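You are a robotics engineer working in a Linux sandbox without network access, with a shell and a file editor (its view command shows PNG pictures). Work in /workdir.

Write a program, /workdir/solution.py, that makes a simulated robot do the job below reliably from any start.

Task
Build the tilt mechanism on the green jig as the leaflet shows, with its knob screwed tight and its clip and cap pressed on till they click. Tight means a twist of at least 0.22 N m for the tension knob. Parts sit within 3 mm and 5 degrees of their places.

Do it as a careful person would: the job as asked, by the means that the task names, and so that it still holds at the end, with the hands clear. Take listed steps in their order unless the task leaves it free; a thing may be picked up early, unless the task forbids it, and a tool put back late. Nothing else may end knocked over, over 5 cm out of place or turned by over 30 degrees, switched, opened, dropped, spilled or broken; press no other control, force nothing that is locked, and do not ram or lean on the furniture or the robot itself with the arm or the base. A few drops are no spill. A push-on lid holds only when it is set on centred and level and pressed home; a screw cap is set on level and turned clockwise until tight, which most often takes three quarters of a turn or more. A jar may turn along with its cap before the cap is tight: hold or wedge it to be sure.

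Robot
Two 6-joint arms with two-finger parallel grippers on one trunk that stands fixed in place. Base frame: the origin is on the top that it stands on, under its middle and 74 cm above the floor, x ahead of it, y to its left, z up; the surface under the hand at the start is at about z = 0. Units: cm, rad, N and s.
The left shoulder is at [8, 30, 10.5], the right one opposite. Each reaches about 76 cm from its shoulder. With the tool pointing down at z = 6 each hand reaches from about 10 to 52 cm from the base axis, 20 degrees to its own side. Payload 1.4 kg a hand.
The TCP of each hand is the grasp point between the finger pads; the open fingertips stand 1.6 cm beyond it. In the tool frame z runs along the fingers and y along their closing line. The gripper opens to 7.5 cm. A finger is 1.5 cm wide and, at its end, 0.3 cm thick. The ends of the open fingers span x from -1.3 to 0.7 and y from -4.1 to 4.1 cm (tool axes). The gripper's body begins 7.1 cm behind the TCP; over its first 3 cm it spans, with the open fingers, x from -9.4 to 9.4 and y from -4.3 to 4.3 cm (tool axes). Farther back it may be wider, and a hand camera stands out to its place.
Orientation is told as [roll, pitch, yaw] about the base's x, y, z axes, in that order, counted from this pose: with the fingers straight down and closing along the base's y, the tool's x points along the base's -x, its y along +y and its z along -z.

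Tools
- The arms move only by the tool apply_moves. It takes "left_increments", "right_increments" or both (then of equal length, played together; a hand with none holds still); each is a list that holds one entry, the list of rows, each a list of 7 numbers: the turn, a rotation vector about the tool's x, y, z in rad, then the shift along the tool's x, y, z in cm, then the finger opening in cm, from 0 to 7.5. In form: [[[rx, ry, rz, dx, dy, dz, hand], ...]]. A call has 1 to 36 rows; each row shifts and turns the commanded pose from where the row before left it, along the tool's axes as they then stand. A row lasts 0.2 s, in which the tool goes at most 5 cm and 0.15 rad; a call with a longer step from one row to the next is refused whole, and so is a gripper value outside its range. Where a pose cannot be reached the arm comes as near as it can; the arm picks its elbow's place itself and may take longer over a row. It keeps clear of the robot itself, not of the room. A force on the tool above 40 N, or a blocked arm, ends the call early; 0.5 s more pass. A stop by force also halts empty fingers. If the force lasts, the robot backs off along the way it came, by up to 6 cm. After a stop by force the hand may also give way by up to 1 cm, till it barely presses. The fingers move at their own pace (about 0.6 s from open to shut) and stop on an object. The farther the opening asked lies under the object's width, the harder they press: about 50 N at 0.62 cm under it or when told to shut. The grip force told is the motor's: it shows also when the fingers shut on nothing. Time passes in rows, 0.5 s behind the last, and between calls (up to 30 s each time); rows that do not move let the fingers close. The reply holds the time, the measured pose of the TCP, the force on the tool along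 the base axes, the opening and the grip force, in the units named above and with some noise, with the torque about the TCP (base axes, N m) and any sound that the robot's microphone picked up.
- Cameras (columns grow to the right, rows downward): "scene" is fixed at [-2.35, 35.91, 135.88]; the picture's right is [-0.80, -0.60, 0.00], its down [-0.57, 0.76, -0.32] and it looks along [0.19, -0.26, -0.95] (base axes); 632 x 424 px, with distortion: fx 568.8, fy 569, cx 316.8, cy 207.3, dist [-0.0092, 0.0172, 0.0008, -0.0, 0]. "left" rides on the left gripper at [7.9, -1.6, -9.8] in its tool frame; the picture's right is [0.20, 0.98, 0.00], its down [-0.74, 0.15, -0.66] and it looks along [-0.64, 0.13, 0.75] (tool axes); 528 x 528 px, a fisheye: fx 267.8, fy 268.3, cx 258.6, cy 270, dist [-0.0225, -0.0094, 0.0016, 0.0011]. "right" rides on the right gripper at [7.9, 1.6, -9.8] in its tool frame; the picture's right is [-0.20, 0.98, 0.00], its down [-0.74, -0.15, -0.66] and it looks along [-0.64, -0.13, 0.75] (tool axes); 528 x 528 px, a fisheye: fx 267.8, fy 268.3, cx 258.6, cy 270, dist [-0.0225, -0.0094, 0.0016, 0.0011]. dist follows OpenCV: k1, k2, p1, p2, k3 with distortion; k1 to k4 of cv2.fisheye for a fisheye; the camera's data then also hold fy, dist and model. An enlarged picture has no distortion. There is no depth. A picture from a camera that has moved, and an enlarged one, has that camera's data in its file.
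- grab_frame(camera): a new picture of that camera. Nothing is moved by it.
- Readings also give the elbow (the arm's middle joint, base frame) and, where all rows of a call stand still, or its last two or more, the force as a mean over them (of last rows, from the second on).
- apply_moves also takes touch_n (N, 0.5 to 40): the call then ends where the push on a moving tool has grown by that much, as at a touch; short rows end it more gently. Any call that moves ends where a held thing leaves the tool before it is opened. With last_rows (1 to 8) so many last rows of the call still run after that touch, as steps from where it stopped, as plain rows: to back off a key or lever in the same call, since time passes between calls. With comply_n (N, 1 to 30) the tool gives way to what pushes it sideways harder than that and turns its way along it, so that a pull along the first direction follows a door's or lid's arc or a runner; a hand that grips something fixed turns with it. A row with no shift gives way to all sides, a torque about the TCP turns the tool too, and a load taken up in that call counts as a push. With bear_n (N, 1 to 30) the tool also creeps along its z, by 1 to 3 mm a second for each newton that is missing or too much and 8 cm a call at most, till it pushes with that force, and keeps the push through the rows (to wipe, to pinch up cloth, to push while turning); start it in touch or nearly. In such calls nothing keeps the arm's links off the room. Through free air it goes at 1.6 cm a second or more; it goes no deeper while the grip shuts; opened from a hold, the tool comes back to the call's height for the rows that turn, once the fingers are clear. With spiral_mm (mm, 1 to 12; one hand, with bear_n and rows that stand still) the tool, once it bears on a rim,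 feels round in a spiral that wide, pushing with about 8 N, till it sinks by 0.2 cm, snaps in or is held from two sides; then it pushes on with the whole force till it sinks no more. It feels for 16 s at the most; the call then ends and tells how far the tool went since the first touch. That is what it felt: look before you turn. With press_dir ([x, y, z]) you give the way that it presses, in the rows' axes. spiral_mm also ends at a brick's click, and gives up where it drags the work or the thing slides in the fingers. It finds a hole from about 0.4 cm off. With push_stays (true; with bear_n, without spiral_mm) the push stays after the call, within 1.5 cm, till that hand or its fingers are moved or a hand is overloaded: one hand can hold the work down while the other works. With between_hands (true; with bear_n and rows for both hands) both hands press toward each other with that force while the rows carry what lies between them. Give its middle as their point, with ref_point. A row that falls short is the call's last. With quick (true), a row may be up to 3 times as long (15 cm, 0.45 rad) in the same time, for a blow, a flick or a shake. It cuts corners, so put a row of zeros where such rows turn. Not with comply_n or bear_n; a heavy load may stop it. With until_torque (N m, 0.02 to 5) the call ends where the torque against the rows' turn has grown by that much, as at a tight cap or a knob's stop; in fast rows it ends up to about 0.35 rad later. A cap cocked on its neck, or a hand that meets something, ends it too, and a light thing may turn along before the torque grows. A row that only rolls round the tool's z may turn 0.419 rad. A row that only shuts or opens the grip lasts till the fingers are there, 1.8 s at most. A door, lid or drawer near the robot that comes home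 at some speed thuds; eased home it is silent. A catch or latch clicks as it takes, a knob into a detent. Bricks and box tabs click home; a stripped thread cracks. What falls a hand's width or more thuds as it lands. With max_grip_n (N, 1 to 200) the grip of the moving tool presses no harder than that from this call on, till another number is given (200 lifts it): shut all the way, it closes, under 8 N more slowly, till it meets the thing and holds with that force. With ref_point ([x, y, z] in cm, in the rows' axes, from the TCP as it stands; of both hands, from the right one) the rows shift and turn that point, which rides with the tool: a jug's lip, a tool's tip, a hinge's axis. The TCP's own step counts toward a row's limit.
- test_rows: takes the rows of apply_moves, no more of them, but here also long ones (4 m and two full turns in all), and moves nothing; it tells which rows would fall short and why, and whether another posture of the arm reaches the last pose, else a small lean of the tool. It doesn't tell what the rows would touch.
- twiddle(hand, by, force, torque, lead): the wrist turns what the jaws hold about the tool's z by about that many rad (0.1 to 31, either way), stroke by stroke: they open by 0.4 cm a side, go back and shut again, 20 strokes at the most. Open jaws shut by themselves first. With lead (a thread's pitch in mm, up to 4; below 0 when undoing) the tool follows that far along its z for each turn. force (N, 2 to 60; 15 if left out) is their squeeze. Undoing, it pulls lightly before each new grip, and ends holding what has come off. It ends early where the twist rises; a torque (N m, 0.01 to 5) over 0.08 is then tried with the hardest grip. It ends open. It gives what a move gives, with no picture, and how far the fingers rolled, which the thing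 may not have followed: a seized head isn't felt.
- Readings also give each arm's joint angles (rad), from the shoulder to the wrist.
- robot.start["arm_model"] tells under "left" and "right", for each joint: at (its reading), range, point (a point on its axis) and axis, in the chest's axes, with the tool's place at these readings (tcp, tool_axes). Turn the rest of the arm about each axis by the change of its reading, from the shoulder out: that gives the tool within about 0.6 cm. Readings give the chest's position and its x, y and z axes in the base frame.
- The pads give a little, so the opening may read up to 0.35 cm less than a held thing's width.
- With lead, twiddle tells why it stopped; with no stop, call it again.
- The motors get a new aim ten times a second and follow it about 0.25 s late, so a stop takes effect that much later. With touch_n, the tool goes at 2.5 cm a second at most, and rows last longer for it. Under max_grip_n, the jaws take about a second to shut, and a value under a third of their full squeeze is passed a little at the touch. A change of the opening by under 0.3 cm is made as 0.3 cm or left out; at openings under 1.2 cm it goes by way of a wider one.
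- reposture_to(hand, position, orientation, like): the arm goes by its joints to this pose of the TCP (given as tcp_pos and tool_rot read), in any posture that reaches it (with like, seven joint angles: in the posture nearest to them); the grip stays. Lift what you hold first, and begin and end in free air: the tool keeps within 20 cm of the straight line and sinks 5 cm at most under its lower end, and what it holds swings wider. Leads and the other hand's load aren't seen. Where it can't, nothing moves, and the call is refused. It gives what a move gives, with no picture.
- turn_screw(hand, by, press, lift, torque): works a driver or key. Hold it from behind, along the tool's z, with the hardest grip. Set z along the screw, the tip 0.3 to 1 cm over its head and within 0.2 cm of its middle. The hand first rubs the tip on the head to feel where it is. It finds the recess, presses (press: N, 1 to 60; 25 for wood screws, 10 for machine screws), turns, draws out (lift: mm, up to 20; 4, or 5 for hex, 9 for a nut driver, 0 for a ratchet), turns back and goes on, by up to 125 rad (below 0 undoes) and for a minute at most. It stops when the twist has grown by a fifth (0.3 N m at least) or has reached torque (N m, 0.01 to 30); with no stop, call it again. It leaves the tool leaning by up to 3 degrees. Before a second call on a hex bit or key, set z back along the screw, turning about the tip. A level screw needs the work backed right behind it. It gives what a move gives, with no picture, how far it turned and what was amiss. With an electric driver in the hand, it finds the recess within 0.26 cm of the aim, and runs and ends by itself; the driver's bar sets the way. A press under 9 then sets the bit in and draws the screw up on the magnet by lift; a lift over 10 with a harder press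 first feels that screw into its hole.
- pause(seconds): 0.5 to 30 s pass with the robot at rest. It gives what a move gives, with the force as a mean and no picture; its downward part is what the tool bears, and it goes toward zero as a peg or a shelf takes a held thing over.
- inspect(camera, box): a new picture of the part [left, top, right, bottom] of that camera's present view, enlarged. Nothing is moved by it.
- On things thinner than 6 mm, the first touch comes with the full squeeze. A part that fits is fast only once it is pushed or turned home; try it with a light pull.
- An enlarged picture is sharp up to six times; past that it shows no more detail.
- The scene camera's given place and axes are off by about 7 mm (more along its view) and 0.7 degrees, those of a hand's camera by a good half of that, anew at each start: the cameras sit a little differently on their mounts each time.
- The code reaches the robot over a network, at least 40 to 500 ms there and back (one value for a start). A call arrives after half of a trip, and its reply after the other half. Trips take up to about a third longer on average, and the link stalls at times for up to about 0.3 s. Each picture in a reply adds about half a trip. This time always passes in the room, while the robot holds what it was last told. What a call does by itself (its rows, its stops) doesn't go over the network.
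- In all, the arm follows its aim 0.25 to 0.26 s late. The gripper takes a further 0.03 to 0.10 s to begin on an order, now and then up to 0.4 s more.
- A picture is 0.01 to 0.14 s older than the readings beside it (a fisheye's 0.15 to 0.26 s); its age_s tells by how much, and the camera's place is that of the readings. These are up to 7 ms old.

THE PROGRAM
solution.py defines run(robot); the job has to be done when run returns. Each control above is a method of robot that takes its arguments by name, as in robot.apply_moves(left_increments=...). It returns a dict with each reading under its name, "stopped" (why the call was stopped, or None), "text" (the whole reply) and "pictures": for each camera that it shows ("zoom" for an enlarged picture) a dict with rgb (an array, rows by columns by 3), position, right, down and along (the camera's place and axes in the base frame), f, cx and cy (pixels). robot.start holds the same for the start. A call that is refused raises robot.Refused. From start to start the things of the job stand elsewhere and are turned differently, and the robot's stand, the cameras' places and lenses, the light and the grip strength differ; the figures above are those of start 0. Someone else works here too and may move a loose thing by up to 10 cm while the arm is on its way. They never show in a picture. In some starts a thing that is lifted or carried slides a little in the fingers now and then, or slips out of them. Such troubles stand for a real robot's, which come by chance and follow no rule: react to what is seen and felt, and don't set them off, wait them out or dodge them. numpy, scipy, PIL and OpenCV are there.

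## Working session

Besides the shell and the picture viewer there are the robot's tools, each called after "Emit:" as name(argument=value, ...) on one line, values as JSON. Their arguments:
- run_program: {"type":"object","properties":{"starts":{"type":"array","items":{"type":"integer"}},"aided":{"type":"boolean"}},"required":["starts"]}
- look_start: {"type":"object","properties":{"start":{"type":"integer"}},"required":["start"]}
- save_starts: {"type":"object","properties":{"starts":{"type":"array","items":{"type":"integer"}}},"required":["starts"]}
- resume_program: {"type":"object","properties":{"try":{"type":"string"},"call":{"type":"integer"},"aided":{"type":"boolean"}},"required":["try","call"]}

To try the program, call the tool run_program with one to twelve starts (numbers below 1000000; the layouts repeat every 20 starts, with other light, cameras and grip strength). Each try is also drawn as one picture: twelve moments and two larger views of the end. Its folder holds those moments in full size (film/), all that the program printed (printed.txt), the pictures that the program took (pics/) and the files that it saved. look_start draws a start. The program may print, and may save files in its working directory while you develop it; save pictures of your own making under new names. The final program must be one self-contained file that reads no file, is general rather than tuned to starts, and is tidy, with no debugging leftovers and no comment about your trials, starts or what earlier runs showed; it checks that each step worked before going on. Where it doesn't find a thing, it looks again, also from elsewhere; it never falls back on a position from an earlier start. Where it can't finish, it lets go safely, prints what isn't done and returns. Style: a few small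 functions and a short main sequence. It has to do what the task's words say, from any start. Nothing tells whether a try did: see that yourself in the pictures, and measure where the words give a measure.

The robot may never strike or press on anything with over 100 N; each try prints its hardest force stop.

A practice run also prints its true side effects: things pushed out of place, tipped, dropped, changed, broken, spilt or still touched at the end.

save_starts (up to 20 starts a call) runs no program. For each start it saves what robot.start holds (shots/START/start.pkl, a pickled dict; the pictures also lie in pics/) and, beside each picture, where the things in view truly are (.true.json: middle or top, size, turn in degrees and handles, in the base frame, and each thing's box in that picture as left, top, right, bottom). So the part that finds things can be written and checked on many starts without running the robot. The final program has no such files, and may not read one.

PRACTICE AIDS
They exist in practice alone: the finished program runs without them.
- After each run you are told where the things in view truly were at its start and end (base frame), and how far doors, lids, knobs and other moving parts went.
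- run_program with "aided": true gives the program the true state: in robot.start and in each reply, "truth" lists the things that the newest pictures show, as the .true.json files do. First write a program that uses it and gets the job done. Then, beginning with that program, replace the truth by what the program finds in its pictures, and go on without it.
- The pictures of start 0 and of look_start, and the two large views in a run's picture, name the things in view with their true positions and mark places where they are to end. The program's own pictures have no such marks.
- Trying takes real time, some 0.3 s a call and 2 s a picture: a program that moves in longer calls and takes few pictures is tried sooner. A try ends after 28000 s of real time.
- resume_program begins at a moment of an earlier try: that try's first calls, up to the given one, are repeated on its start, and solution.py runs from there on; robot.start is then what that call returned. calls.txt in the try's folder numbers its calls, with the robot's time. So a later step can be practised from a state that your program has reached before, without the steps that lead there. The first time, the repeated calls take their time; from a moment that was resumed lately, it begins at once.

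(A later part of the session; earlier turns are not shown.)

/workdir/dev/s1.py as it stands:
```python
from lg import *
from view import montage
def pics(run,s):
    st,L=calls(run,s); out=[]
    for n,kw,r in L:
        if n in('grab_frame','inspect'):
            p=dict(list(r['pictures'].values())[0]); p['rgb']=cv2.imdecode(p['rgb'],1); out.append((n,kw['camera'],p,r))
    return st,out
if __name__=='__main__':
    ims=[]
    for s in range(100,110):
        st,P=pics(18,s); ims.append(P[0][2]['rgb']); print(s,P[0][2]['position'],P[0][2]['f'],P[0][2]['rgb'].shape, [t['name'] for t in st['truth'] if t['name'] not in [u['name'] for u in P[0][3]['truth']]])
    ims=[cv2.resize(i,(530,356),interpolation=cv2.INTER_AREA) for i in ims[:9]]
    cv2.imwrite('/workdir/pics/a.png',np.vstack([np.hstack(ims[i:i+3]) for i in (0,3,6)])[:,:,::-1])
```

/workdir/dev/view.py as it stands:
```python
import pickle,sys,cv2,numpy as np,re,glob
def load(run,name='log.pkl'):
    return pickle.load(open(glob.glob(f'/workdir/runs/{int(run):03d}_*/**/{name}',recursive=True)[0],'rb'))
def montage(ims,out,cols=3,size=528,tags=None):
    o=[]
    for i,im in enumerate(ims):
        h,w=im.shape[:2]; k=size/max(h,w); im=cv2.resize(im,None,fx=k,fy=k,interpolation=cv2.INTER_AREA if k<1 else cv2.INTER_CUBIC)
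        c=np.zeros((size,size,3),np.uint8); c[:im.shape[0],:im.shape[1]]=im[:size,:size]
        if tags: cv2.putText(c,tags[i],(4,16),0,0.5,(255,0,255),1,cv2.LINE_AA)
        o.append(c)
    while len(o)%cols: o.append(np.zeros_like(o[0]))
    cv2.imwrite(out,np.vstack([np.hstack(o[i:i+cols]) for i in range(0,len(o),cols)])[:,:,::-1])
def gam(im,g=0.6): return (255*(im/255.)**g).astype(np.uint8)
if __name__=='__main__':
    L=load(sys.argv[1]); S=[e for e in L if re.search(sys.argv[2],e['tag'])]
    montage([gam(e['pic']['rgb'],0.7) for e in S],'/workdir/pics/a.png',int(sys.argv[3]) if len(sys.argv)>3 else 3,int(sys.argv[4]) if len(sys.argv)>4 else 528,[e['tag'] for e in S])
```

Emit:
run_program(starts=[110,111,112,113,114,115,116,117,118,119], aided=true)

```text
start 110: the program ran to its end; ended at 33 s after 23 calls; force stops 0; side effects: none; picture: runs/019_start110/film.png
truly, at the start (base frame, cm): rubber stop middle [22.7, 30.0, 0.7], turned -92.0 degrees; height lever middle [49.1, 53.2, 0.7], turned 77.0 degrees; rocker housing middle [50.3, 40.9, 2.6], turned 8.0 degrees; pivot pin middle [44.5, -15.7, 2.6], turned -112.0 degrees; spring cup middle [34.3, -33.9, 0.6], turned -102.0 degrees; tension spring middle [21.7, -13.2, 2.0], turned 133.0 degrees; thrust disc middle [22.8, 8.6, 0.5], turned -171.0 degrees; pin clip middle [42.8, -20.3, 3.8], turned -112.0 degrees; tension knob middle [59.3, -19.4, 1.5], turned 76.0 degrees; knob cap middle [24.8, 15.6, 0.9], turned -63.0 degrees; pin rest middle [43.7, -18.1, 1.4], turned -112.0 degrees; mounting plate middle [41.4, 8.0, 6.6], turned -90.0 degrees; stock box middle [68.9, -38.0, 5.0], turned -92.0 degrees; tilt mechanism leaflet middle [65.7, 11.1, 13.3], turned -91.0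 degrees; stock box middle [69.9, 55.0, 4.5], turned -87.0 degrees
truly, at the end (base frame, cm): rubber stop middle [22.7, 30.0, 0.7], turned -92.0 degrees; height lever middle [49.1, 53.2, 0.7], turned 77.0 degrees; rocker housing middle [50.3, 40.9, 2.6], turned 8.0 degrees; pivot pin middle [44.5, -15.7, 2.6], turned -112.0 degrees; spring cup middle [34.3, -33.9, 0.6], turned -102.0 degrees; tension spring middle [21.7, -13.2, 2.0], turned 133.0 degrees; thrust disc middle [22.8, 8.6, 0.5], turned -171.0 degrees; pin clip middle [42.8, -20.3, 3.8], turned -112.0 degrees; tension knob middle [59.3, -19.4, 1.5], turned 76.0 degrees; knob cap middle [24.8, 15.6, 0.9], turned -63.0 degrees
missing ['rubber stop', 'spring cup'] []

start 111: the program ran to its end; ended at 25 s after 24 calls; force stops 0; side effects: none; picture: runs/019_start111/film.png
truly, at the start (base frame, cm): rubber stop middle [24.0, 16.2, 0.7], turned 6.0 degrees; height lever middle [33.6, 43.0, 0.7], turned -83.0 degrees; rocker housing middle [42.9, 33.2, 2.6], turned 3.0 degrees; pivot pin middle [26.7, -10.5, 2.6], turned -67.0 degrees; spring cup middle [44.4, -10.5, 0.6], turned -93.0 degrees; tension spring middle [53.3, -8.3, 2.0], turned -44.0 degrees; thrust disc middle [51.8, -24.4, 0.5], turned 41.0 degrees; pin clip middle [28.7, -14.9, 3.8], turned -67.0 degrees; tension knob middle [12.6, -14.8, 1.5], turned 31.0 degrees; knob cap middle [19.4, 30.6, 0.9], turned -54.0 degrees; pin rest middle [27.8, -12.7, 1.4], turned -67.0 degrees; mounting plate middle [41.4, 8.0, 6.6], turned -90.0 degrees; stock box middle [68.9, -38.0, 5.0], turned -92.0 degrees; tilt mechanism leaflet middle [66.8, 8.0, 13.3], turned -90.0 degrees; stock box middle [69.9, 55.0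, 4.5], turned -87.0 degrees
truly, at the end (base frame, cm): rubber stop middle [24.0, 16.2, 0.7], turned 6.0 degrees; height lever middle [33.6, 43.0, 0.7], turned -83.0 degrees; rocker housing middle [42.9, 33.2, 2.6], turned 3.0 degrees; pivot pin middle [26.7, -10.5, 2.6], turned -67.0 degrees; spring cup middle [44.4, -10.5, 0.6], turned -93.0 degrees; tension spring middle [53.3, -8.3, 2.0], turned -44.0 degrees; thrust disc middle [51.8, -24.4, 0.5], turned 41.0 degrees; pin clip middle [28.7, -14.9, 3.8], turned -67.0 degrees; tension knob middle [12.6, -14.8, 1.5], turned 31.0 degrees; knob cap middle [19.4, 30.6, 0.9], turned -54.0 degrees
missing ['rubber stop', 'spring cup', 'tension spring', 'knob cap'] []

start 112: the program ran to its end; ended at 23 s after 21 calls; force stops 0; side effects: none; picture: runs/019_start112/film.png
truly, at the start (base frame, cm): rubber stop middle [22.1, 6.1, 0.7], turned 156.0 degrees; height lever middle [38.7, 49.6, 0.7], turned -156.0 degrees; rocker housing middle [34.4, 31.2, 2.6], turned -173.0 degrees; pivot pin middle [23.0, -3.0, 2.6], turned -73.0 degrees; spring cup middle [20.9, -18.0, 0.6], turned 8.0 degrees; tension spring middle [51.6, -5.7, 2.0], turned 88.0 degrees; thrust disc middle [44.9, -9.2, 0.5], turned -110.0 degrees; pin clip middle [24.6, -7.6, 3.8], turned -73.0 degrees; tension knob middle [45.5, -25.1, 1.5], turned 129.0 degrees; knob cap middle [18.3, 13.9, 0.9], turned 130.0 degrees; mounting plate middle [41.4, 13.0, 6.6], turned -90.0 degrees; stock box middle [68.9, -33.0, 5.0], turned -92.0 degrees; tilt mechanism leaflet middle [66.8, 14.4, 13.3], turned -91.0 degrees; pin rest middle [23.9, -5.3, 1.4], turned -73.0 degrees; stock box middle [69.9, 60.0, 4.5], turned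 -87.0 degrees
truly, at the end (base frame, cm): rubber stop middle [22.1, 6.1, 0.7], turned 156.0 degrees; height lever middle [38.7, 49.6, 0.7], turned -156.0 degrees; rocker housing middle [34.4, 31.2, 2.6], turned -173.0 degrees; pivot pin middle [23.0, -3.0, 2.6], turned -73.0 degrees; spring cup middle [20.9, -18.0, 0.6], turned 8.0 degrees; tension spring middle [51.6, -5.7, 2.0], turned 88.0 degrees; thrust disc middle [44.9, -9.2, 0.5], turned -110.0 degrees; pin clip middle [24.6, -7.6, 3.8], turned -73.0 degrees; tension knob middle [45.5, -25.1, 1.5], turned 129.0 degrees; knob cap middle [18.3, 13.9, 0.9], turned 130.0 degrees
missing ['rubber stop', 'tension spring', 'knob cap'] []

start 113: the program ran to its end; ended at 20 s after 21 calls; force stops 0; side effects: none; picture: runs/019_start113/film.png
truly, at the start (base frame, cm): rubber stop middle [34.1, 26.2, 0.7], turned -14.0 degrees; height lever middle [18.3, 42.7, 0.7], turned 71.0 degrees; rocker housing middle [21.5, 31.5, 2.6], turned -10.0 degrees; pivot pin middle [34.9, -13.6, 2.6], turned -64.0 degrees; spring cup middle [22.9, -9.0, 0.6], turned -103.0 degrees; tension spring middle [43.8, -29.6, 2.0], turned 142.0 degrees; thrust disc middle [22.0, -22.9, 0.5], turned -24.0 degrees; pin clip middle [37.2, -17.9, 3.8], turned -64.0 degrees; tension knob middle [22.0, 5.3, 1.5], turned 97.0 degrees; knob cap middle [27.6, 13.3, 0.9], turned -117.0 degrees; pin rest middle [36.1, -15.7, 1.4], turned -64.0 degrees; mounting plate middle [41.4, 8.0, 6.6], turned -90.0 degrees; tilt mechanism leaflet middle [65.4, 11.9, 13.3], turned -92.0 degrees; stock box middle [68.9, -38.0, 5.0], turned -92.0 degrees; stock box middle [69.9, 55.0, 4.5], turned -87.0 degrees
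truly, at the end (base frame, cm): rubber stop middle [34.1, 26.2, 0.7], turned -14.0 degrees; height lever middle [18.3, 42.7, 0.7], turned 71.0 degrees; rocker housing middle [21.5, 31.5, 2.6], turned -10.0 degrees; pivot pin middle [34.9, -13.6, 2.6], turned -64.0 degrees; spring cup middle [22.9, -9.0, 0.6], turned -103.0 degrees; tension spring middle [43.8, -29.6, 2.0], turned 142.0 degrees; thrust disc middle [22.0, -22.9, 0.5], turned -24.0 degrees; pin clip middle [37.2, -17.9, 3.8], turned -64.0 degrees; tension knob middle [22.0, 5.3, 1.5], turned 97.0 degrees; knob cap middle [27.6, 13.3, 0.9], turned -117.0 degrees
missing ['rubber stop', 'height lever', 'tension spring', 'thrust disc', 'knob cap'] []

start 114: the program ran to its end; ended at 20 s after 21 calls; force stops 0; side effects: none; picture: runs/019_start114/film.png
truly, at the start (base frame, cm): rubber stop middle [29.0, 40.7, 0.7], turned -114.0 degrees; height lever middle [41.1, 32.7, 0.7], turned 34.0 degrees; rocker housing middle [12.0, 10.5, 2.6], turned -63.0 degrees; pivot pin middle [36.2, -10.3, 2.6], turned -89.0 degrees; spring cup middle [36.2, -35.9, 0.6], turned -45.0 degrees; tension spring middle [25.4, -5.1, 2.0], turned 54.0 degrees; thrust disc middle [49.6, -20.9, 0.5], turned -45.0 degrees; pin clip middle [36.4, -15.1, 3.8], turned -89.0 degrees; tension knob middle [21.2, -11.7, 1.5], turned -85.0 degrees; knob cap middle [27.7, 50.2, 0.9], turned 99.0 degrees; pin rest middle [36.4, -12.7, 1.4], turned -89.0 degrees; mounting plate middle [41.4, 8.0, 6.6], turned -90.0 degrees; tilt mechanism leaflet middle [66.4, 13.7, 13.3], turned -89.0 degrees; stock box middle [68.9, -38.0, 5.0], turned -92.0 degrees; stock box middle [69.9, 55.0, 4.5], turned -87.0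 degrees
truly, at the end (base frame, cm): rubber stop middle [29.0, 40.7, 0.7], turned -114.0 degrees; height lever middle [41.1, 32.7, 0.7], turned 34.0 degrees; rocker housing middle [12.0, 10.5, 2.6], turned -63.0 degrees; pivot pin middle [36.2, -10.3, 2.6], turned -89.0 degrees; spring cup middle [36.2, -35.9, 0.6], turned -45.0 degrees; tension spring middle [25.4, -5.1, 2.0], turned 54.0 degrees; thrust disc middle [49.6, -20.9, 0.5], turned -45.0 degrees; pin clip middle [36.4, -15.1, 3.8], turned -89.0 degrees; tension knob middle [21.2, -11.7, 1.5], turned -85.0 degrees; knob cap middle [27.7, 50.2, 0.9], turned 99.0 degrees
missing ['rubber stop', 'spring cup', 'tension spring', 'thrust disc', 'knob cap'] []

start 115: the program ran to its end; ended at 30 s after 28 calls; force stops 0; side effects: none; picture: runs/019_start115/film.png
truly, at the start (base frame, cm): rubber stop middle [37.7, 26.6, 0.7], turned -56.0 degrees; height lever middle [25.1, 39.6, 0.7], turned -96.0 degrees; rocker housing middle [37.4, 18.4, 2.6], turned -14.0 degrees; pivot pin middle [36.4, -25.0, 2.6], turned -82.0 degrees; spring cup middle [45.7, -23.8, 0.6], turned 75.0 degrees; tension spring middle [24.6, -21.9, 2.0], turned 50.0 degrees; thrust disc middle [23.0, -6.3, 0.5], turned -86.0 degrees; pin clip middle [37.1, -29.8, 3.8], turned -82.0 degrees; tension knob middle [47.8, -33.6, 1.5], turned -62.0 degrees; knob cap middle [15.6, 19.2, 0.9], turned 93.0 degrees; pin rest middle [36.8, -27.4, 1.4], turned -82.0 degrees; mounting plate middle [41.4, -2.0, 6.6], turned -90.0 degrees; stock box middle [69.9, 45.0, 4.5], turned -87.0 degrees; stock box middle [68.9, -48.0, 5.0], turned -92.0 degrees; tilt mechanism leaflet middle [65.1, 1.1, 13.3], turned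 -90.0 degrees
truly, at the end (base frame, cm): rubber stop middle [37.7, 26.6, 0.7], turned -56.0 degrees; height lever middle [25.1, 39.6, 0.7], turned -96.0 degrees; rocker housing middle [37.4, 18.4, 2.6], turned -14.0 degrees; pivot pin middle [36.4, -25.0, 2.6], turned -82.0 degrees; spring cup middle [45.7, -23.8, 0.6], turned 75.0 degrees; tension spring middle [24.6, -21.9, 2.0], turned 50.0 degrees; thrust disc middle [23.0, -6.3, 0.5], turned -86.0 degrees; pin clip middle [37.1, -29.8, 3.8], turned -82.0 degrees; tension knob middle [47.8, -33.6, 1.5], turned -62.0 degrees; knob cap middle [15.6, 19.2, 0.9], turned 93.0 degrees; pin rest middle [36.8, -27.4, 1.4], turned -82.0 degrees
missing ['rubber stop', 'thrust disc', 'knob cap'] []

start 116: the program ran to its end; ended at 25 s after 24 calls; force stops 0; side effects: none; picture: runs/019_start116/film.png
truly, at the start (base frame, cm): rubber stop middle [34.7, -8.0, 0.7], turned 47.0 degrees; height lever middle [47.8, 52.5, 0.7], turned 146.0 degrees; rocker housing middle [20.5, 47.2, 2.6], turned -158.0 degrees; pivot pin middle [44.2, -5.1, 2.6], turned -106.0 degrees; spring cup middle [29.8, -24.4, 0.6], turned -141.0 degrees; tension spring middle [19.6, -4.1, 2.0], turned -80.0 degrees; thrust disc middle [26.8, -10.7, 0.5], turned 19.0 degrees; pin clip middle [43.0, -9.8, 3.8], turned -106.0 degrees; tension knob middle [49.2, -23.3, 1.5], turned -81.0 degrees; knob cap middle [23.2, 25.9, 0.9], turned 32.0 degrees; mounting plate middle [41.4, 13.0, 6.6], turned -90.0 degrees; tilt mechanism leaflet middle [64.1, 20.6, 13.3], turned -85.0 degrees; pin rest middle [43.7, -7.5, 1.4], turned -106.0 degrees; stock box middle [68.9, -33.0, 5.0], turned -92.0 degrees; stock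 box middle [69.9, 60.0, 4.5], turned -87.0 degrees
truly, at the end (base frame, cm): rubber stop middle [34.7, -8.0, 0.7], turned 47.0 degrees; height lever middle [47.8, 52.5, 0.7], turned 146.0 degrees; rocker housing middle [20.5, 47.2, 2.6], turned -158.0 degrees; pivot pin middle [44.2, -5.1, 2.6], turned -106.0 degrees; spring cup middle [29.8, -24.4, 0.6], turned -141.0 degrees; tension spring middle [19.6, -4.1, 2.0], turned -80.0 degrees; thrust disc middle [26.8, -10.7, 0.5], turned 19.0 degrees; pin clip middle [43.0, -9.8, 3.8], turned -106.0 degrees; tension knob middle [49.2, -23.3, 1.5], turned -81.0 degrees; knob cap middle [23.2, 25.9, 0.9], turned 32.0 degrees
missing ['rubber stop', 'rocker housing', 'spring cup', 'tension spring', 'thrust disc', 'knob cap'] []

start 117: the program ran to its end; ended at 19 s after 21 calls; force stops 0; side effects: none; picture: runs/019_start117/film.png
truly, at the start (base frame, cm): rubber stop middle [24.7, 15.3, 0.7], turned -73.0 degrees; height lever middle [29.1, 38.8, 0.7], turned 46.0 degrees; rocker housing middle [46.7, 43.7, 2.6], turned -100.0 degrees; pivot pin middle [39.3, -14.2, 2.6], turned -96.0 degrees; spring cup middle [32.5, -31.4, 0.6], turned -116.0 degrees; tension spring middle [24.8, -4.8, 2.0], turned -136.0 degrees; thrust disc middle [46.5, -27.9, 0.5], turned 170.0 degrees; pin clip middle [38.9, -19.0, 3.8], turned -96.0 degrees; tension knob middle [9.7, -14.8, 1.5], turned 96.0 degrees; knob cap middle [48.8, 27.2, 0.9], turned -168.0 degrees; pin rest middle [39.2, -16.6, 1.4], turned -96.0 degrees; mounting plate middle [41.4, 8.0, 6.6], turned -90.0 degrees; stock box middle [68.9, -38.0, 5.0], turned -92.0 degrees; tilt mechanism leaflet middle [64.7, 7.7, 13.3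], turned -89.0 degrees; stock box middle [69.9, 55.0, 4.5], turned -87.0 degrees
truly, at the end (base frame, cm): rubber stop middle [24.7, 15.3, 0.7], turned -73.0 degrees; height lever middle [29.1, 38.8, 0.7], turned 46.0 degrees; rocker housing middle [46.7, 43.7, 2.6], turned -100.0 degrees; pivot pin middle [39.3, -14.2, 2.6], turned -96.0 degrees; spring cup middle [32.5, -31.4, 0.6], turned -116.0 degrees; tension spring middle [24.8, -4.8, 2.0], turned -136.0 degrees; thrust disc middle [46.5, -27.9, 0.5], turned 170.0 degrees; pin clip middle [38.9, -19.0, 3.8], turned -96.0 degrees; tension knob middle [9.7, -14.8, 1.5], turned 96.0 degrees; knob cap middle [48.8, 27.2, 0.9], turned -168.0 degrees
missing ['rubber stop', 'spring cup', 'tension spring', 'thrust disc', 'knob cap'] []

start 118: the program ran to its end; ended at 25 s after 22 calls; force stops 0; side effects: none; picture: runs/019_start118/film.png
truly, at the start (base frame, cm): rubber stop middle [22.6, 0.0, 0.7], turned -137.0 degrees; height lever middle [48.6, 32.3, 0.7], turned 87.0 degrees; rocker housing middle [40.3, 42.0, 2.6], turned 158.0 degrees; pivot pin middle [42.9, -20.4, 2.6], turned -113.0 degrees; spring cup middle [24.1, -15.9, 0.6], turned -103.0 degrees; tension spring middle [66.0, -23.6, 2.0], turned -166.0 degrees; thrust disc middle [47.0, -33.8, 0.5], turned 15.0 degrees; pin clip middle [41.1, -24.9, 3.8], turned -113.0 degrees; tension knob middle [15.9, -40.0, 1.5], turned 10.0 degrees; knob cap middle [43.3, 15.5, 0.9], turned 27.0 degrees; pin rest middle [42.1, -22.7, 1.4], turned -113.0 degrees; mounting plate middle [41.4, -2.0, 6.6], turned -90.0 degrees; stock box middle [69.9, 45.0, 4.5], turned -87.0 degrees; stock box middle [68.9, -48.0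, 5.0], turned -92.0 degrees; tilt mechanism leaflet middle [64.2, 2.0, 13.3], turned -95.0 degrees
truly, at the end (base frame, cm): rubber stop middle [22.6, 0.0, 0.7], turned -137.0 degrees; height lever middle [48.6, 32.3, 0.7], turned 87.0 degrees; rocker housing middle [40.3, 42.0, 2.6], turned 158.0 degrees; pivot pin middle [42.9, -20.4, 2.6], turned -113.0 degrees; spring cup middle [24.1, -15.9, 0.6], turned -103.0 degrees; tension spring middle [66.0, -23.6, 2.0], turned -166.0 degrees; thrust disc middle [47.0, -33.8, 0.5], turned 15.0 degrees; pin clip middle [41.1, -24.9, 3.8], turned -113.0 degrees; tension knob middle [15.9, -40.0, 1.5], turned 10.0 degrees; knob cap middle [43.3, 15.5, 0.9], turned 27.0 degrees
missing ['rubber stop', 'height lever', 'tension spring', 'thrust disc', 'knob cap'] []

start 119: the program ran to its end; ended at 84 s after 63 calls; force stops 0; side effects: none; picture: runs/019_start119/film.png
truly, at the start (base frame, cm): rubber stop middle [28.5, 40.1, 0.7], turned 52.0 degrees; height lever middle [32.1, 51.0, 0.7], turned -137.0 degrees; rocker housing middle [17.1, -0.8, 2.6], turned -166.0 degrees; pivot pin middle [40.6, -14.3, 2.6], turned -88.0 degrees; spring cup middle [51.5, -27.3, 0.6], turned 42.0 degrees; tension spring middle [31.4, -30.1, 2.0], turned 85.0 degrees; thrust disc middle [9.2, -15.6, 0.5], turned 42.0 degrees; pin clip middle [40.9, -19.2, 3.8], turned -88.0 degrees; tension knob middle [28.5, -36.9, 1.5], turned 21.0 degrees; pin rest middle [40.8, -16.8, 1.4], turned -88.0 degrees; tilt mechanism leaflet middle [59.8, 14.2, 13.3], turned -92.0 degrees; stock box middle [63.9, -43.0, 5.0], turned -92.0 degrees; mounting plate middle [36.4, 3.0, 6.6], turned -90.0 degrees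; stock box middle [64.9, 50.0, 4.5], turned -87.0 degrees
truly, at the end (base frame, cm): rubber stop middle [28.5, 40.1, 0.7], turned 52.0 degrees; height lever middle [32.1, 51.0, 0.7], turned -137.0 degrees; rocker housing middle [17.1, -0.8, 2.6], turned -166.0 degrees; pivot pin middle [40.6, -14.3, 2.6], turned -88.0 degrees; spring cup middle [51.5, -27.3, 0.6], turned 42.0 degrees; tension spring middle [31.4, -30.1, 2.0], turned 85.0 degrees; thrust disc middle [9.2, -15.6, 0.5], turned 42.0 degrees; pin clip middle [40.9, -19.2, 3.8], turned -88.0 degrees; tension knob middle [28.5, -36.9, 1.5], turned 21.0 degrees; mounting plate middle [36.4, 3.0, 6.6], turned -90.0 degrees; tilt mechanism leaflet middle [59.8, 14.2, 13.3], turned -92.0 degrees; pin rest middle [40.8, -16.8, 1.4], turned -88.0 degrees
missing ['rubber stop', 'rocker housing', 'pivot pin', 'spring cup', 'tension spring', 'thrust disc', 'tension knob', 'knob cap'] [('pin clip', 'WRONG 2.79 -7.9'), ('height lever', 'WRONG 5.21 -6.6')]
```

```bash
cd /workdir/runs; cat 019_start113/notes.txt | cut -c1-150; grep -v guess 019_start119/notes.txt | cut -c1-150 | head -50
```

```text
   4 guess green jig 0.62 [41.67 8.00 0.00]
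   5 examine green jig scene 0.89 493.31 [41.41 7.77 0.58] -0.03 
   6 scene jig 0.90 [-0.13 0.24 -0.02 -0.01 -0.00 0.61]
   7 leaflet 0.80 [24.19 3.93 -0.06]
   8 guess pin clip 0.47 [-3.39 -26.10 1.00]
   9 examine pin clip scene 0.56 71.61 [-4.23 -25.90 1.00] 27.48 RIGHT 0.03 1.5
   9 guess tension spring 0.56 [2.61 -37.77 0.00]
  10 examine tension spring scene 0.17 24.26 [2.58 -37.77 0.00] 27.69 RIGHT 0.25 0.0
  10 guess knob cap 0.68 [-13.74 5.56 0.00]
  11 examine knob cap scene 0.26 33.51 [-13.74 5.55 -0.00] 21.05 RIGHT 0.26 0.0
  11 guess pivot pin 0.34 [-9.22 -22.61 2.60]
  12 examine pivot pin scene 0.78 151.41 [-9.55 -23.16 2.59] 26.21 RIGHT 0.09 0.2
  12 guess rocker housing 0.71 [-26.29 24.37 0.00]
  13 examine rocker housing scene 0.84 304.11 [-13.81 22.49 0.00] -9.63 RIGHT 0.14 0.4
  13 guess tension knob 0.70 [-19.40 -2.78 0.00]
  14 examine tension knob scene 0.55 113.21 [-19.44 -2.68 0.00] 6.43 RIGHT 0.04 -0.6
  14 guess tension knob 0.46 [-17.42 32.56 0.00]
  15 examine tension knob scene 0.32 67.99 [-17.76 31.99 -0.00] 5.48 WRONG 34.73 -1.5
  15 guess height lever 0.24 [-9.33 -23.82 0.00]
  16 examine height lever scene 0.21 44.42 [-17.80 -17.10 0.01] 142.56 WRONG 55.95 -18.4
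  16 guess height lever 0.24 [-12.63 22.10 0.00]
  17 examine height lever scene 0.20 30.21 [-16.31 32.45 0.00] 107.63 WRONG 11.20 -53.4
  17 guess height lever 0.23 [-25.34 24.30 0.00]
  18 examine height lever scene 0.21 30.87 [-15.93 31.98 -0.00] 49.71 WRONG 7.71 -111.3
  18 guess spring cup 0.68 [-18.40 -17.11 0.00]
  19 examine spring cup scene 0.83 164.00 [-18.51 -17.06 0.00] -15.05 RIGHT 0.06 0.0
  19 guess thrust disc 0.78 [-19.39 -30.78 0.00]
  20 examine thrust disc scene 0.39 37.51 [-19.39 -30.79 -0.00] -92.45 RIGHT 0.11 0.0
  20 guess rubber stop 0.78 [-7.08 18.56 0.00]
  21 examine rubber stop scene 0.09 7.41 [-7.06 18.55 0.00] -59.05 RIGHT 0.43 0.0
  21 real time 31.93 cpu 8.15
   5 examine green jig scene 0.45 247.32 [37.36 1.78 -0.98] -0.33 
  15 examine green jig left 0.42 81.88 [43.29 2.30 0.48] 5.94 
  20 examine green jig left 0.27 34.39 [63.16 -1.61 -0.11] 99.00 
  22 examine green jig left 0.18 169.38 [43.99 -19.98 0.28] 179.02 
  23 examine green jig left 0.23 69.22 [43.95 4.95 -0.71] 97.09 
  28 examine green jig left 0.16 88.98 [38.21 2.84 -0.57] -83.23 
  30 examine green jig left 0.29 107.29 [20.09 1.40 -1.25] 95.56 
  32 examine green jig left 0.26 244.16 [45.78 -25.49 -0.17] -178.16 
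  37 examine green jig left 0.61 313.81 [36.98 0.76 1.10] 6.23 
  39 examine green jig left 0.22 201.10 [20.42 1.29 -0.04] 6.15 
  41 examine green jig left 0.18 162.70 [18.45 -5.09 -1.68] 96.22 
  42 scene jig 0.21 [-0.01 -0.02 0.09 -0.67 0.56 -0.40]
  43 leaflet 0.65 [23.91 8.23 0.28]
  45 examine pin clip scene 0.58 77.55 [1.71 -22.24 0.99] -5.90 WRONG 2.79 -7.9
  46 examine knob cap scene 0.12 17.16 [42.79 55.36 -0.00] -8.33 
  47 examine knob cap scene 0.15 10.77 [42.27 49.28 -0.00] 58.13 
  48 examine pivot pin scene 0.39 75.73 [-1.04 -17.16 2.59] -4.68 RIGHT 1.90 -6.7
  49 examine pivot pin scene 0.30 55.89 [0.88 -19.31 2.60] -117.75 WRONG 6.48 -119.8
  50 examine rocker housing scene 0.18 69.00 [36.82 -22.24 0.01] -96.36 WRONG 58.15 69.6
  51 examine rocker housing scene 0.19 58.70 [36.11 -28.56 0.01] -96.40 WRONG 59.13 69.6
  52 examine rocker housing scene 0.19 49.30 [37.47 -16.42 0.02] -96.66 WRONG 57.89 69.3
  53 examine tension knob scene 0.22 44.48 [-4.54 49.61 -0.01] -12.71 WRONG 89.57 11.3
  54 examine tension knob scene 0.14 18.36 [32.88 -12.47 -0.01] -3.71 WRONG 49.15 20.3
  55 examine tension knob scene 0.16 34.28 [16.78 56.16 -0.01] 19.14 WRONG 99.18 -1.9
  56 examine height lever scene 0.31 62.62 [33.90 -21.81 -0.00] -96.44 WRONG 75.26 -49.4
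  57 examine height lever scene 0.22 39.94 [36.04 -18.03 0.00] -96.09 WRONG 73.20 -49.1
  58 examine height lever scene 0.62 140.77 [4.07 43.11 -0.01] -53.56 WRONG 5.21 -6.6
  59 examine spring cup scene 0.09 18.45 [11.74 -30.90 -0.00] -78.26 WRONG 3.41 0.0
  60 examine thrust disc scene 0.06 4.29 [-10.02 5.86 -0.00] -29.54 WRONG 29.89 0.0
  61 examine thrust disc scene 0.11 7.84 [-9.91 3.04 0.00] 62.36 WRONG 27.69 0.0
  62 examine thrust disc scene 0.12 11.06 [-3.31 38.47 -0.00] -18.42 WRONG 61.87 0.0
  63 examine rubber stop scene 0.12 9.86 [-3.53 38.16 -0.00] 150.38 WRONG 4.50 0.0
  63 real time 79.48 cpu 21.87
```

```bash
cd /workdir/dev; python3 - <<'EOF'
from s1 import *
import glob
ims=[]
for s in (119,113,118,116):
    st,P=pics(19,s); ims.append(P[0][2]['rgb'])
ims.append(cv2.imread(sorted(glob.glob('/workdir/runs/019_start119/ov/0005*'))[0])[:,:,::-1])
ims.append(cv2.imread(sorted(glob.glob('/workdir/runs/019_start119/ov/0037*'))[0])[:,:,::-1])
montage(ims,'/workdir/pics/a.png',3,560)
EOF
grep -h "examine \(green\|height\|rocker\|pivot\|pin\|tension knob\)" ../runs/019_start11[0-8]/notes.txt | awk '{print $3,$4,$6,($0~/WRONG/?"W":"R")}' | sort | awk '{k=$1" "$2" "$4; a[k]=a[k]" "$3} END{for(k in a)print k,a[k]}' | sort; grep -h "leaflet\|scene jig" ../runs/019_*/notes.txt
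```

```text
green jig R  0.89 0.92 0.92 0.93 0.93 0.94 0.95 0.95 0.96
height lever R  0.45 0.48 0.52 0.54 0.56 0.61 0.64
height lever W  0.12 0.13 0.19 0.20 0.21 0.21 0.22 0.24 0.26 0.26 0.27 0.29 0.29 0.30 0.34 0.38 0.40
pin clip R  0.39 0.45 0.49 0.56 0.57 0.57 0.59 0.60 0.60
pivot pin R  0.74 0.74 0.77 0.77 0.78 0.78 0.79 0.79 0.84
rocker housing R  0.80 0.84 0.88 0.90 0.92 0.92 0.95 0.96
rocker housing W  0.21 0.23 0.24
tension knob R  0.45 0.46 0.51 0.51 0.53 0.55 0.55 0.60 0.62
tension knob W  0.13 0.14 0.19 0.20 0.23 0.24 0.24 0.25 0.26 0.26 0.30 0.32 0.34
   6 scene jig 0.96 [-0.18 0.57 -0.00 -0.01 0.01 -0.04]
   7 leaflet 0.75 [24.53 3.13 -0.06]
   6 scene jig 0.91 [0.37 -0.36 -0.00 0.02 0.00 -0.14]
   7 leaflet 0.74 [25.58 -0.04 -0.11]
   6 scene jig 0.89 [0.11 0.12 0.01 0.00 0.01 0.95]
   7 leaflet 0.81 [25.56 1.45 -0.07]
   6 scene jig 0.90 [-0.13 0.24 -0.02 -0.01 -0.00 0.61]
   7 leaflet 0.80 [24.19 3.93 -0.06]
   6 scene jig 0.94 [0.31 -0.19 0.03 -0.00 0.01 1.61]
   7 leaflet 0.84 [25.23 5.79 -0.15]
   6 scene jig 0.93 [-0.55 -0.09 -0.01 0.00 0.00 0.32]
   7 leaflet 0.93 [23.90 3.09 -0.12]
   6 scene jig 0.96 [0.54 0.30 0.00 -0.01 0.01 -2.12]
   7 leaflet 0.71 [22.89 7.82 -0.04]
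   6 scene jig 0.95 [-0.02 -0.09 0.00 -0.00 0.00 -0.57]
   7 leaflet 0.89 [23.46 -0.31 -0.08]
   6 scene jig 0.93 [0.27 0.16 0.00 0.00 0.00 -0.09]
   7 leaflet 0.73 [23.03 4.01 0.05]
  42 scene jig 0.21 [-0.01 -0.02 0.09 -0.67 0.56 -0.40]
  43 leaflet 0.65 [23.91 8.23 0.28]
```

View /workdir/pics/a.png

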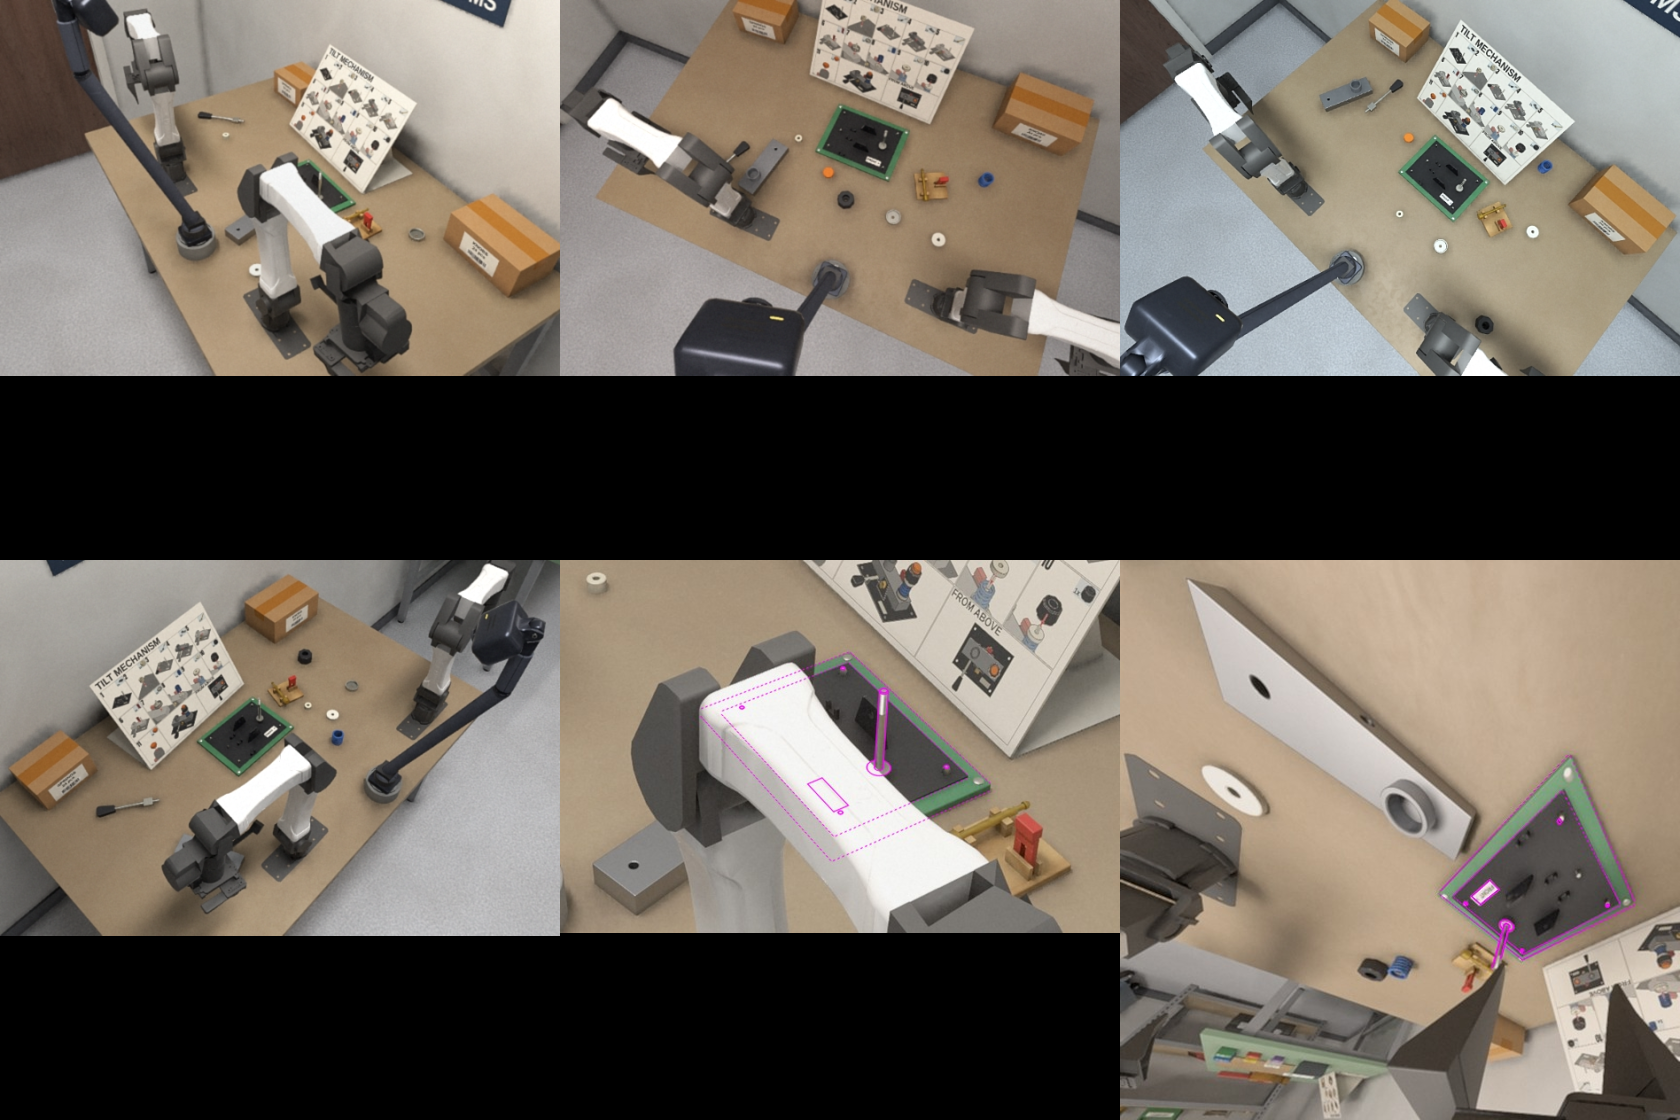

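```bash
cd /workdir/runs; grep "lever" 019_start118/notes.txt; grep -B1 "examine height lever scene 0.\(3[4-9]\|40\)" 019_*/notes.txt; cd ../dev; python3 - <<'EOF'
from s1 import *
import glob,re
ims=[]
for f in sorted(glob.glob('/workdir/runs/019_*/notes.txt')):
    for l in open(f):
        m=re.match(r'\s*(\d+) examine height lever scene (\S+)',l)
        if m and float(m[2])>.33: ims.append(cv2.imread(glob.glob(f[:-9]+f'ov/{int(m[1]):04d}_*')[0])[:,:,::-1])
montage(ims,'/workdir/pics/a.png',4,420)
EOF
```

```text
  15 guess height lever 0.54 [18.02 -65.17 0.00]
  16 examine height lever scene 0.29 51.41 [18.89 -64.22 0.00] 179.97 WRONG 99.99 3.0
  16 guess height lever 0.48 [16.11 -65.19 0.00]
  17 examine height lever scene 0.26 58.85 [1.89 -65.03 -0.00] -179.99 WRONG 99.32 3.0
  17 guess height lever 0.46 [-3.22 -65.36 0.00]
  18 examine height lever scene 0.24 52.80 [-1.46 -65.02 0.00] -0.07 WRONG 100.34 -177.1
019_start111/notes.txt-  16 guess height lever 0.46 [17.27 -54.79 0.00]
019_start111/notes.txt:  18 examine height lever scene 0.38 106.41 [22.95 -45.23 0.00] 58.67 WRONG 89.45 51.7
019_start111/notes.txt-  18 guess height lever 0.45 [22.68 40.83 0.00]
019_start111/notes.txt:  19 examine height lever scene 0.40 77.04 [22.71 40.74 0.00] -96.93 WRONG 33.29 -103.9
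--
019_start112/notes.txt-  16 guess height lever 0.42 [22.30 40.32 0.00]
019_start112/notes.txt:  17 examine height lever scene 0.34 76.15 [21.87 39.23 -0.00] -96.22 WRONG 26.47 -30.2
```

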